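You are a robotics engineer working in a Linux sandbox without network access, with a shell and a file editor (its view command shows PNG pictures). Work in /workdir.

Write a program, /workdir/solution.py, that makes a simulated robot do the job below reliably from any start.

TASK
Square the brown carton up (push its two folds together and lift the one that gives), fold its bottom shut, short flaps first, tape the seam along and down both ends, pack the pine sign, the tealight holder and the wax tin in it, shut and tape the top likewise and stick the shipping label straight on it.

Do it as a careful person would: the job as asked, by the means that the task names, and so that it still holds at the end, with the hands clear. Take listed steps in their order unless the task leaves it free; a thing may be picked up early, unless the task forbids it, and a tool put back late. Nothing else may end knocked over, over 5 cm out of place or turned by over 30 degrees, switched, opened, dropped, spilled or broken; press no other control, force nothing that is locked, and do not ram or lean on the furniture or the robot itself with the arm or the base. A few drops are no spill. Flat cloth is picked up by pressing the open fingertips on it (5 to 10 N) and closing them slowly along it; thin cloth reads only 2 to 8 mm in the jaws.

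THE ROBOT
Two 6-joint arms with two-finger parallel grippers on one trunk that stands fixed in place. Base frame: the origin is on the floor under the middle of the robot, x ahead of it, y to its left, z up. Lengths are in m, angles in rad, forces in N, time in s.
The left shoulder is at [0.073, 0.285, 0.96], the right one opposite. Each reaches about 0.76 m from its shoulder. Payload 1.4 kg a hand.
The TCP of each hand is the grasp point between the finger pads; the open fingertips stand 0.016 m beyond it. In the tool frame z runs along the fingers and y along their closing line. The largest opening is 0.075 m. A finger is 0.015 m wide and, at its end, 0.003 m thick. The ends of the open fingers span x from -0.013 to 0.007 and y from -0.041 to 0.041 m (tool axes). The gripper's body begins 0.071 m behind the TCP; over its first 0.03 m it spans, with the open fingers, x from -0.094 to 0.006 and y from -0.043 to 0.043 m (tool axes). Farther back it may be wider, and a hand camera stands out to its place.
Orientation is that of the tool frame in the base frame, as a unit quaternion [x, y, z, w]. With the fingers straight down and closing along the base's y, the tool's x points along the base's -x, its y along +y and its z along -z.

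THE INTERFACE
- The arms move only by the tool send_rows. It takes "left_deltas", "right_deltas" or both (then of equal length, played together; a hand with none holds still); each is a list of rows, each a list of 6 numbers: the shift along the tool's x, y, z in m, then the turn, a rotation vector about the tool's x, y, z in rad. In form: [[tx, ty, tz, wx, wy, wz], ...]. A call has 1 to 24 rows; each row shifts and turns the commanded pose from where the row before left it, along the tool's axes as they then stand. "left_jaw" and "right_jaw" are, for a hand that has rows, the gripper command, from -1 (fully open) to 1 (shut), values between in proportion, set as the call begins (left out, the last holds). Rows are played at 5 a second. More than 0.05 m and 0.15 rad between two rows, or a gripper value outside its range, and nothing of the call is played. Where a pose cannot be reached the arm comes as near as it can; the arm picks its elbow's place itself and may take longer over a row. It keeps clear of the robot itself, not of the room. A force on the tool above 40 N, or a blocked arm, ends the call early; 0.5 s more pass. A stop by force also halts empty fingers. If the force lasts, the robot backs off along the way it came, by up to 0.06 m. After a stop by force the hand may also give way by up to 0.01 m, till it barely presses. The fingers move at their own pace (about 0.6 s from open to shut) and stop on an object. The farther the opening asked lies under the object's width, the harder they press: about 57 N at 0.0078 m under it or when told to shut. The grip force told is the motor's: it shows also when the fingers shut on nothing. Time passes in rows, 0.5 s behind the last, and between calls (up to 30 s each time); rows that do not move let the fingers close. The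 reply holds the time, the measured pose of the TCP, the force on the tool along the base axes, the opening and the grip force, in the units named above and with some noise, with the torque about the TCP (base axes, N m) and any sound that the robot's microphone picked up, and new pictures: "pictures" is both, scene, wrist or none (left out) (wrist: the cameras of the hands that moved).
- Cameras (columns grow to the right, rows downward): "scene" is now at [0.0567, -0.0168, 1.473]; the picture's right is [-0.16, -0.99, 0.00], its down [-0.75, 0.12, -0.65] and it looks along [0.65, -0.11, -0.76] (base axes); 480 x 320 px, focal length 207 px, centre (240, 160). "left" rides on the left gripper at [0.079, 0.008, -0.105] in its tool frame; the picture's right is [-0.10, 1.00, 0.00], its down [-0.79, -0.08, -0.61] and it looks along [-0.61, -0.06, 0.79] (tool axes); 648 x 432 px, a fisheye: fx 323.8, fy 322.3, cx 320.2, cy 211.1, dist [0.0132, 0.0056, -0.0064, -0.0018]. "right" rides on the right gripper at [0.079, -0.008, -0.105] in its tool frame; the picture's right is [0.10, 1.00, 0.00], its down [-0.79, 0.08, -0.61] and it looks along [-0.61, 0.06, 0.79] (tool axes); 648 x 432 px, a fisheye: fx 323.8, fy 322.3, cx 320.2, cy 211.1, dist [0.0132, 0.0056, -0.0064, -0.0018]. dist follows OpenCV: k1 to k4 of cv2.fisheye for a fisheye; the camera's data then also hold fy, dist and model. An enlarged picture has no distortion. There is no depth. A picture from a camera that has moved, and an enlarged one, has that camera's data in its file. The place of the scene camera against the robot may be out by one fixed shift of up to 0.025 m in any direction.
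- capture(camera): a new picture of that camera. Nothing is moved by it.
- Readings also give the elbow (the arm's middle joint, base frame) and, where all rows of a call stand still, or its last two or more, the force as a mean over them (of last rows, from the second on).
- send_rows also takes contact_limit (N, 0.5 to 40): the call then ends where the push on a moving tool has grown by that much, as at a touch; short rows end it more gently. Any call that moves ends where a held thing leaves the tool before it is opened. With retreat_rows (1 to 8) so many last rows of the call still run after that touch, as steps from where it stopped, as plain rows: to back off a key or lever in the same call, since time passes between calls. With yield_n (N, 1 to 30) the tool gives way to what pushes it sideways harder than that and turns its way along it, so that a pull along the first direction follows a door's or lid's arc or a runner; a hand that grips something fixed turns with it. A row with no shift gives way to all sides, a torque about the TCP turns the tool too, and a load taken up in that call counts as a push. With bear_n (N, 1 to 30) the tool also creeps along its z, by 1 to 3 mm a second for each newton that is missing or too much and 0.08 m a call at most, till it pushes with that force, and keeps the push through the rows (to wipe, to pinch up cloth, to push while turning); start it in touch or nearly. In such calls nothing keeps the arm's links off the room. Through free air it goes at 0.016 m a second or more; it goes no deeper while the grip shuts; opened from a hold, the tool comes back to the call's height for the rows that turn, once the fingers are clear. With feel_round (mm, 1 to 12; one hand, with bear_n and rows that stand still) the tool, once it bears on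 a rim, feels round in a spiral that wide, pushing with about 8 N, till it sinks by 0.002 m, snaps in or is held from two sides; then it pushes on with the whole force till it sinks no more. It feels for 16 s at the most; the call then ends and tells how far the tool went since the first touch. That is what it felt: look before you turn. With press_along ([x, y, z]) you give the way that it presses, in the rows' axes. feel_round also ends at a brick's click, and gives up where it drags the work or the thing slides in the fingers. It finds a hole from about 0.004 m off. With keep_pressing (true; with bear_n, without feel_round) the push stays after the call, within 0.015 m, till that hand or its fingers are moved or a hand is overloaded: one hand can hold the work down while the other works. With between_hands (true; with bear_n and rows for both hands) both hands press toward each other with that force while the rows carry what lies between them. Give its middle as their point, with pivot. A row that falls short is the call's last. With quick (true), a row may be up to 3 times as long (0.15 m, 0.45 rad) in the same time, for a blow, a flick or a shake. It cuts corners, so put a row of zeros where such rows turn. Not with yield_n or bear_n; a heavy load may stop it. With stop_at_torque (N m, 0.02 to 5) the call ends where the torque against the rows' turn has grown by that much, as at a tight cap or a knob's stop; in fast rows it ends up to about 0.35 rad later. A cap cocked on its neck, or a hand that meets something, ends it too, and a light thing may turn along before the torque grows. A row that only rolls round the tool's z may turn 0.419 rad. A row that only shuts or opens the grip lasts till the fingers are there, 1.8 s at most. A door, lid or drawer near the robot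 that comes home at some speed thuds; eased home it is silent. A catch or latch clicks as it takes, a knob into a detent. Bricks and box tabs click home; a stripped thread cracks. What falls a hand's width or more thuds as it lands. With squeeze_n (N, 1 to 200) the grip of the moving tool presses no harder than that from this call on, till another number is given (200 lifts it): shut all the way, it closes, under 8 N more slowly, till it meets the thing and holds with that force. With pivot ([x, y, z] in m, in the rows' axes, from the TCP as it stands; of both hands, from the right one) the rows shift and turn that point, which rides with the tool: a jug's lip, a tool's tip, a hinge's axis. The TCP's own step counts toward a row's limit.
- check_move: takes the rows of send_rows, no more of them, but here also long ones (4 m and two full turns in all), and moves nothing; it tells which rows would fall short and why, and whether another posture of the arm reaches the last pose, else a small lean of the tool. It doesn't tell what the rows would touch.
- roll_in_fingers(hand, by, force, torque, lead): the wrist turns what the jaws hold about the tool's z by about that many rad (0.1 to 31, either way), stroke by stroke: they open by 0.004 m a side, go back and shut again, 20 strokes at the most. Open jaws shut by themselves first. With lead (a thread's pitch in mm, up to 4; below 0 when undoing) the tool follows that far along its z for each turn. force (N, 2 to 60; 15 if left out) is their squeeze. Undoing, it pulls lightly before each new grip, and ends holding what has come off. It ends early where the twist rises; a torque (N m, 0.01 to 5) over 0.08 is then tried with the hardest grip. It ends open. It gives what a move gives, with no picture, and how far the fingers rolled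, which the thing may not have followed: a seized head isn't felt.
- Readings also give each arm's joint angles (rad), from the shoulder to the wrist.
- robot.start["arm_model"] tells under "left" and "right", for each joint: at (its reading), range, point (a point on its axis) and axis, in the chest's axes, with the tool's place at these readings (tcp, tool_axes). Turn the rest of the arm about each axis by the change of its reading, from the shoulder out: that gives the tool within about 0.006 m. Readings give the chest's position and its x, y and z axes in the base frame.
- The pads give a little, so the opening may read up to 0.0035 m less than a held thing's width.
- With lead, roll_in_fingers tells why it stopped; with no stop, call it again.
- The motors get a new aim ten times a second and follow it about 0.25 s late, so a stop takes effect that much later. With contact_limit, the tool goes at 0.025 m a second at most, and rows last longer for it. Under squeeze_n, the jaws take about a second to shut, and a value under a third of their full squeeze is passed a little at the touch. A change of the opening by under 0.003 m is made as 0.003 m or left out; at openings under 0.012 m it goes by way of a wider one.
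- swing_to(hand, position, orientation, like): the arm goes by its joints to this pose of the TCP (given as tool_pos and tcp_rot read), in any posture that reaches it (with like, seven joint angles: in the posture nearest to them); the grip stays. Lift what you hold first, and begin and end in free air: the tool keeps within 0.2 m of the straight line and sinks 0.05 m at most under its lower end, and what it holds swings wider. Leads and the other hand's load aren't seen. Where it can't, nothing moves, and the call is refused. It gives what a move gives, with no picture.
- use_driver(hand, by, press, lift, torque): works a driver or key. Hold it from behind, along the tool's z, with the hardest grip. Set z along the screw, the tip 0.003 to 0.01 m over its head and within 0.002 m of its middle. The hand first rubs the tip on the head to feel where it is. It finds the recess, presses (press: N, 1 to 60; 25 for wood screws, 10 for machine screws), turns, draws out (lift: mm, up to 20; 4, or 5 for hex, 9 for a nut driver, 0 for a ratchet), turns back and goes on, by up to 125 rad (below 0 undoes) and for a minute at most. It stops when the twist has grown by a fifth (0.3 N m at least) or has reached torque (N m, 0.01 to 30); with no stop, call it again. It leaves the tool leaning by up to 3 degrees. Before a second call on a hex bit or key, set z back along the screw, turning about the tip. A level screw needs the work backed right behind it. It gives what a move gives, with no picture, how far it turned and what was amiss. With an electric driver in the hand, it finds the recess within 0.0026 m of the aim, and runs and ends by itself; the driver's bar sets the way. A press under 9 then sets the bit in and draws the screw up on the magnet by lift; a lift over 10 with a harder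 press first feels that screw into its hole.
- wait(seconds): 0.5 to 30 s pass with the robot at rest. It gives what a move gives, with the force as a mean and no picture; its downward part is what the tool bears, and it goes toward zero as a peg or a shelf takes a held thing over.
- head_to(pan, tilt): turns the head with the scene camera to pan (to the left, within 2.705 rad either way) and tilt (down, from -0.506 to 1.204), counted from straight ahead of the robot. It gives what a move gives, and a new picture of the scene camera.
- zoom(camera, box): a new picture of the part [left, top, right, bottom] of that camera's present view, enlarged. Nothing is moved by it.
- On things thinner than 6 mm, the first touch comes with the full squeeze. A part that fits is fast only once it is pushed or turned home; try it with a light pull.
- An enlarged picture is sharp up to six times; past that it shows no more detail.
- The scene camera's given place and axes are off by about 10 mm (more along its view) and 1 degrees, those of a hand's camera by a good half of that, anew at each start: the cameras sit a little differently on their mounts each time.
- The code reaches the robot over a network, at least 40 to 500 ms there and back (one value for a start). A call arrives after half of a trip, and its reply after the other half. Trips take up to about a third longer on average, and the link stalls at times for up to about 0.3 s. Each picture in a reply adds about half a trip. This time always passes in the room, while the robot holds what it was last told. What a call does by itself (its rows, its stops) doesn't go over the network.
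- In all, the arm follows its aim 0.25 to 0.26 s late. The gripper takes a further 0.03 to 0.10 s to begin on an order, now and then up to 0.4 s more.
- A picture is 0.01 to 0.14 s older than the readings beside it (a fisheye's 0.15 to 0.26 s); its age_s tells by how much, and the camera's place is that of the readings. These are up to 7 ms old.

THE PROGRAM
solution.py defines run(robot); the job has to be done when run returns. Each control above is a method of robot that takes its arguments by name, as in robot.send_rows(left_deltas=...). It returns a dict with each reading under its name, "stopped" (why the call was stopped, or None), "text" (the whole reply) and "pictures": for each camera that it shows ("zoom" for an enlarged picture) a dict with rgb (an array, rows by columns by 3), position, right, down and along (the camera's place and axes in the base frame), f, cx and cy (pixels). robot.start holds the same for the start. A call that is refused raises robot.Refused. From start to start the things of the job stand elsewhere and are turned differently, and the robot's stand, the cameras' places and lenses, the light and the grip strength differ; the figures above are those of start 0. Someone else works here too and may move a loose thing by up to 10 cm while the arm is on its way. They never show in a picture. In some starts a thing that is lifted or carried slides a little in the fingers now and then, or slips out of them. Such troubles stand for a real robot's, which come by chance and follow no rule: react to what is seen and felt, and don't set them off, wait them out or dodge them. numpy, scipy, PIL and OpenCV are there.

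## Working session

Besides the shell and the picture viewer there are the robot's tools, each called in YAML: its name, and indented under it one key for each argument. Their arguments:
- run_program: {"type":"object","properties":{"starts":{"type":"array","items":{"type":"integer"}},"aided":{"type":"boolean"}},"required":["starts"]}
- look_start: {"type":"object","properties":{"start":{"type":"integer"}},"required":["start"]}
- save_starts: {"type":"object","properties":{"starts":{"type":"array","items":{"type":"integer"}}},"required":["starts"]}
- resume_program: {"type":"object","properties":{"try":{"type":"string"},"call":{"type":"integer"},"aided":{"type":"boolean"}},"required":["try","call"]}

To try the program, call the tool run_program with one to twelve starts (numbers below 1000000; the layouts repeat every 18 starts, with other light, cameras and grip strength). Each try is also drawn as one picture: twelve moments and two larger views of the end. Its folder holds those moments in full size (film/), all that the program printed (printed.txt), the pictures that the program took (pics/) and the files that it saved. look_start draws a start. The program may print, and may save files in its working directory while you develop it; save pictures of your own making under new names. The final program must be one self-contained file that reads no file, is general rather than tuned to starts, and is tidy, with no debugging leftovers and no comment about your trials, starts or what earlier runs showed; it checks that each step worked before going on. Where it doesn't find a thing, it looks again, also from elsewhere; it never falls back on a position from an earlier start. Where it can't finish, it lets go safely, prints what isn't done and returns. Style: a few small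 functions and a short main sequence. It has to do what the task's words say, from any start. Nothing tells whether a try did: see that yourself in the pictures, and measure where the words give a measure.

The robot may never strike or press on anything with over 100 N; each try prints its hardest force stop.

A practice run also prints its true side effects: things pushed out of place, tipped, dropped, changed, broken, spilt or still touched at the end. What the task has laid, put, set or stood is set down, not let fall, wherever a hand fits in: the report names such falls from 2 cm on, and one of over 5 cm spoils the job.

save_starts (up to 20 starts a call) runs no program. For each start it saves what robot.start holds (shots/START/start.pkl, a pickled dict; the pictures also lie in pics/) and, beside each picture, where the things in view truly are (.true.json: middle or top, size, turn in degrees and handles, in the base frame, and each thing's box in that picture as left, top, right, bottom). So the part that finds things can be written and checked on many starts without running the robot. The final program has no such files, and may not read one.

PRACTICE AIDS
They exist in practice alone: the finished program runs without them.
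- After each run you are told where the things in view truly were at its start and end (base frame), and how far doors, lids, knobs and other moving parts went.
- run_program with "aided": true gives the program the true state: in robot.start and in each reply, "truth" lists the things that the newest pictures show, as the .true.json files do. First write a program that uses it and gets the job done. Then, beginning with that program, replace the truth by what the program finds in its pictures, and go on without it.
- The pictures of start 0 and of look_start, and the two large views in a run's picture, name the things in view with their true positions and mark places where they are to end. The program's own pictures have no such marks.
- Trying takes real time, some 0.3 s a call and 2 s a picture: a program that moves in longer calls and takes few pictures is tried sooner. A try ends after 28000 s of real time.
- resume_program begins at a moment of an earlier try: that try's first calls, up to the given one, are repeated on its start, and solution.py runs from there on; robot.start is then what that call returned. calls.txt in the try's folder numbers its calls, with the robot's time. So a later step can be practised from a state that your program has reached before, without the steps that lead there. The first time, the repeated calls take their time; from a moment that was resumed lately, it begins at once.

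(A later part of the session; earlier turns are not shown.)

View /workdir/pics/a.png

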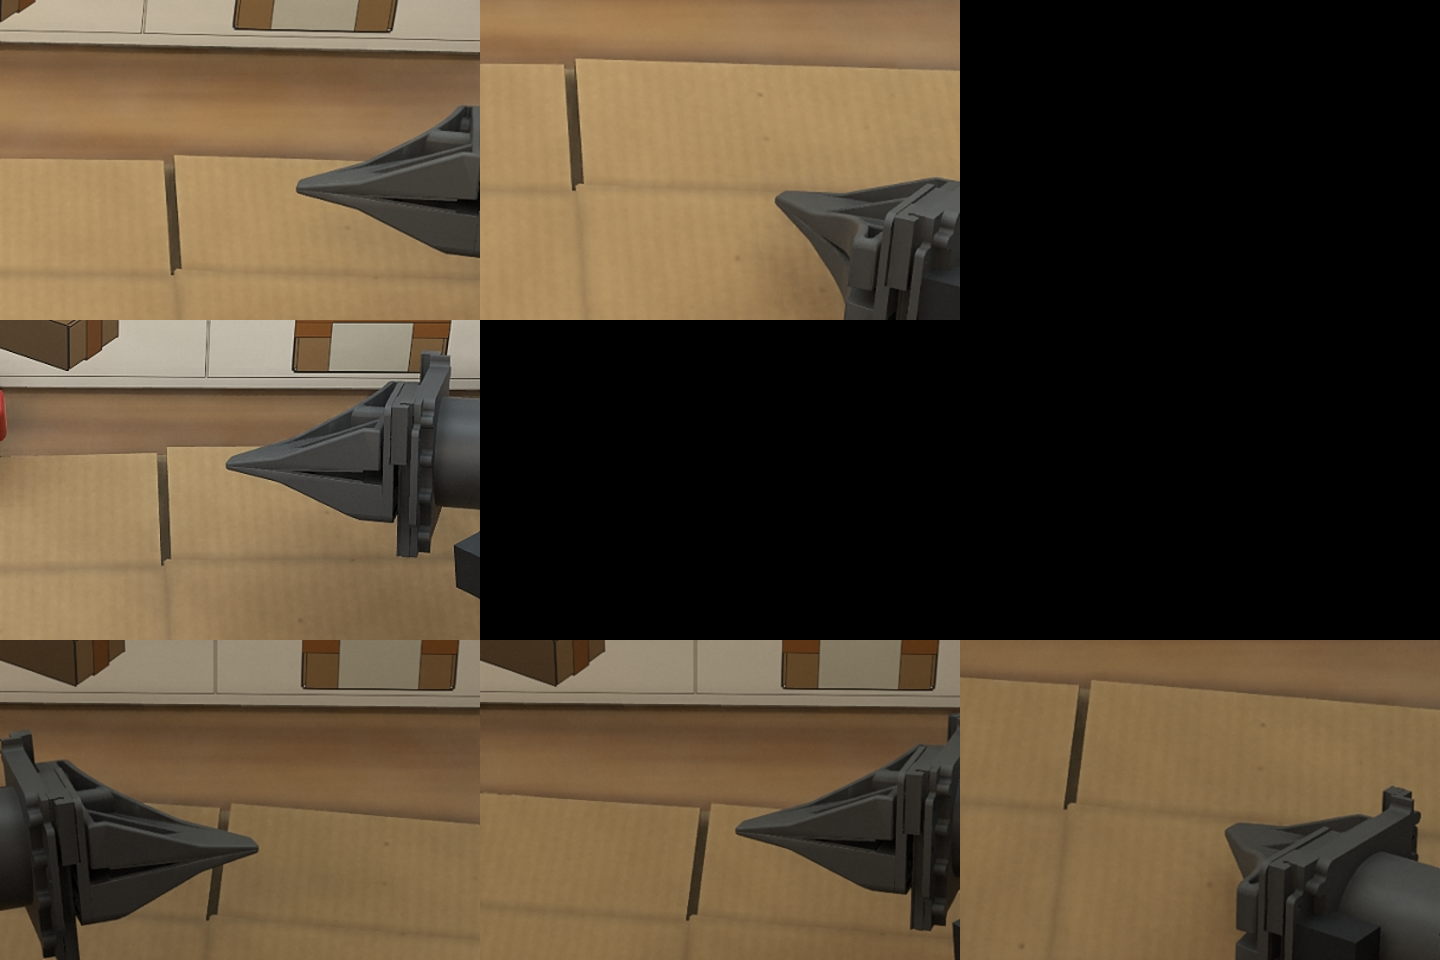

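```bash
cd /workdir; for r in 026 030 031 032 033 034 035 043; do d=$(ls -d runs/${r}_*|head -1); echo "== $d $(for e in dev/e*.py; do tail -n $(wc -l <$e) $d/solution.py | cmp -s - $e && echo $e; done)"; grep TRUE $d/printed.txt | sed 's/   TRUE//' | cut -c1-90 | tr '\n' '|' | cut -c1-1500; echo; done
```

```text
== runs/026_start1 dev/e13.py
 start bw=178.0 in[0.385, 0.045, 0.818] y-90 lw=2.0 rw=2.0| pinned bw=178.0 in[0.39, 0.046, 0.819] y-92 lw=2.0 rw=2.0| 4 bw=177.1 fbf=-0.2 in[0.39, 0.046, 0.819] y-92 lw=2.9 rw=2.9| 12 bw=171.8 fbf=-0.2 in[0.39, 0.046, 0.819] y-92 lw=8.2 rw=8.2| 22 bw=164.2 in[0.39, 0.046, 0.819] y-92 lw=15.8 rw=15.8| 32 bw=158.9 in[0.39, 0.047, 0.819] y-91 lbf=1.2 lw=21.1 rw=21.1| held bw=158.2 fbf=-0.2 in[0.391, 0.047, 0.819] y-91 lbf=1.5 lw=21.8 rw=21.8| let go bw=172.6 in[0.391, 0.047, 0.819] y-91 lbf=0.4 lw=7.4 rw=7.4| touch bw=172.6 in[0.391, 0.047, 0.819] y-91 lbf=0.4 lw=7.4 rw=7.4| 15 bw=163.7 in[0.391, 0.046, 0.818] y-91 lbf=0.4 lw=16.3 rw=16.3| 30 bw=144.8 in[0.393, 0.027, 0.818] y-92 lbf=0.4 lw=35.2 rw=35.2| 50 bw=123.8 in[0.392, -0.021, 0.819] y-91 lbf=0.4 lw=56.2 rw=56.2| 70 bw=125.5 in[0.392, -0.022, 0.826] y-91 lbf=0.4 lw=54.5 rw=54.5| 90 bw=116.9 in[0.397, -0.037, 0.826] y-93 lbf=0.4 lw=63.1 rw=63.1| 90 bw=112.1 in[0.394, -0.06, 0.829] y-92 lbf=0.4 lw=67.9 rw=67.9| back bw=157.1 in[0.394, -0.069, 0.818] y-91 lbf=0.4 lw=22.9 rw=22.9| 105 bw=158.2 in[0.39, -0.088, 0.818] y-90 lbf=0.4 lw=21.8 rw=21.8| back bw=158.2 in[0.39, -0.088, 0.818] y-90 lbf=0.4 lw=21.8 rw=21.8| 120 bw=158.2 in[0.39, -0.088, 0.818] y-90 lbf=0.4 lw=21.8 rw=21.8| back bw=158.2 in[0.39, -0.088, 0.818] y-90 lbf=0.4 lw=21.8 rw=21.8| later bw=158.2 in[0.39, -0.088, 0.818] y-90 lbf=0.4 lw=21.8 rw=21.8| clear bw=158.2 in[0.39, -0.088, 0.818] y-90 lbf=0.4 lw=21.8 rw=21.8|

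== runs/030_start1 dev/e15.py
 resumed bw=90.2 in[0.387, -0.09, 0.822] y-92 lbf=0.4 lw=89.8 rw=89.8| in bw=80.8 in[0.384, -0.082, 0.82] y-91 lbf=0.4 lw=99.2 rw=99.2| held bw=80.3 in[0.384, -0.081, 0.82] y-90 lbf=0.4 lw=99.7 rw=99.7| 85 bw=95.9 in[0.384, -0.081, 0.819] y-90 lbf=0.4 lw=84.1 rw=84.1| 70 bw=110.0 in[0.387, -0.083, 0.821] y-91 lbf=0.4 lw=70.0 rw=70.0| 55 bw=124.8 in[0.388, -0.085, 0.821] y-92 lbf=0.4 lw=55.2 rw=55.2| 40 bw=131.4 in[0.388, -0.089, 0.821] y-92 lbf=0.4 lw=48.6 rw=48.6| in bw=80.6 in[0.385, -0.081, 0.822] y-89 lbf=0.3 lw=99.4 rw=99.4| held bw=80.6 in[0.386, -0.079, 0.822] y-89 lbf=0.3 lw=99.4 rw=99.4| 85 bw=96.5 in[0.383, -0.08, 0.819] y-91 lbf=0.3 lw=83.5 rw=83.5| 70 bw=110.7 in[0.385, -0.081, 0.82] y-92 lbf=0.3 lw=69.3 rw=69.3| 55 bw=125.1 in[0.385, -0.082, 0.819] y-92 lbf=0.3 lw=54.9 rw=54.9| 40 bw=131.0 in[0.385, -0.086, 0.82] y-92 lbf=0.3 lw=49.0 rw=49.0| in bw=81.8 in[0.383, -0.081, 0.823] y-90 lbf=0.3 lw=98.2 rw=98.2| held bw=81.6 in[0.383, -0.079, 0.823] y-90 lbf=0.3 lw=98.4 rw=98.4| 85 bw=95.6 in[0.382, -0.081, 0.819] y-92 lbf=0.3 lw=84.4 rw=84.4| 70 bw=109.2 in[0.385, -0.083, 0.821] y-93 lbf=0.3 lw=70.8 rw=70.8| 55 bw=124.3 in[0.387, -0.085, 0.821] y-94 lbf=0.3 lw=55.7 rw=55.7| 40 bw=130.9 in[0.386, -0.089, 0.821] y-93 lbf=0.3 lw=49.1 rw=49.1|

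== runs/031_start1 dev/e12.py

== runs/032_start1 dev/e16.py
 rest bw=100.8 lw=79.2 rw=79.2|

== runs/033_start1 dev/e16.py
 rest o [ 0.429 -0.101  0.818] H [ 1.   -0.04  0.  ] L [0.04 1.   0.  ] a 79.2 | 100 o [ 0.43  -0.074  0.818] H [ 1.   -0.04 -0.  ] L [ 0.04  1.   -0.  ] a 100.4 | 120 o [ 0.431 -0.048  0.807] H [ 1.   -0.04  0.  ] L [0.04 1.   0.  ] a 121.9 | 130 o [ 0.433 -0.037  0.798] H [ 1.   -0.04  0.  ] L [ 0.04  1.   -0.  ] a 133.9 | 137 o [ 0.433 -0.036  0.797] H [ 1.   -0.04 -0.  ] L [ 0.04  1.   -0.  ] a 135.0 | rest o [ 0.428 -0.114  0.819] H [ 1.   -0.03 -0.  ] L [0.03 1.   0.  ] a 90.1 | end o [ 0.428 -0.114  0.819] H [ 1.   -0.03  0.  ] L [0.03 1.   0.  ] a 90.1 |

== runs/034_start1 
 start o [ 0.427 -0.114  0.818] H [ 1.   -0.03  0.  ] L [ 0.03  1.   -0.  ] a 90.1 | squeezed o [ 0.428 -0.113  0.819] H [ 1.   -0.05 -0.  ] L [0.05 1.   0.  ] a 88.4 | lifted o [ 0.428 -0.112  0.819] H [ 1.   -0.05 -0.  ] L [0.05 1.   0.  ] a 88.3 | 45 o [ 0.423 -0.082  0.818] H [ 1. -0. -0.] L [ 0.  1. -0.] a 94.0 | 90 o [ 0.422 -0.085  0.819] H [ 1.   -0.01 -0.  ] L [0.01 1.   0.  ] a 90.2 | down o [ 0.422 -0.079  0.818] H [ 1.   -0.01  0.  ] L [0.01 1.   0.  ] a 94.7 | let go o [ 0.422 -0.096  0.818] H [ 1.   -0.01 -0.  ] L [0.01 1.   0.  ] a 82.0 |

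== runs/035_start1 
 start o [ 0.428 -0.114  0.819] H [ 1.   -0.03  0.  ] L [ 0.03  1.   -0.  ] a 90.1 | squeezed o [ 0.427 -0.112  0.819] H [ 1.   -0.05 -0.  ] L [0.05 1.   0.  ] a 88.5 | lifted o [ 0.427 -0.111  0.819] H [ 1.   -0.05  0.  ] L [0.05 1.   0.  ] a 88.8 |

== runs/043_start1 dev/e17.py
 start o [ 0.428 -0.114  0.818] H [ 1.   -0.03  0.  ] L [ 0.03  1.   -0.  ] a 90.1 | moved o [ 0.433 -0.017  0.819] H [ 1.   -0.07  0.  ] L [0.07 1.   0.  ] a 90.2 | squeezed o [ 0.429 -0.014  0.819] H [ 0.99 -0.11  0.  ] L [ 0.11  0.99 -0.  ] a 91.1 | lifted o [ 0.428 -0.014  0.838] H [ 1.   -0.1  -0.01] L [ 0.1   0.99 -0.02] a 89.4 | 45 o [ 0.415 -0.013  0.904] H [ 0.73 -0.1  -0.67] L [ 0.02  0.99 -0.12] a 86.5 | 90 o [ 0.399 -0.009  0.886] H [ 0.05 -0.01 -1.  ] L [ 0.01  1.   -0.01] a 89.9 | down o [ 0.401 -0.008  0.866] H [ 0. -0. -1.] L [ 0.05  1.   -0.  ] a 92.1 | let go o [ 0.401 -0.008  0.866] H [ 0. -0. -1.] L [ 0.05  1.   -0.  ] a 92.1 |
```

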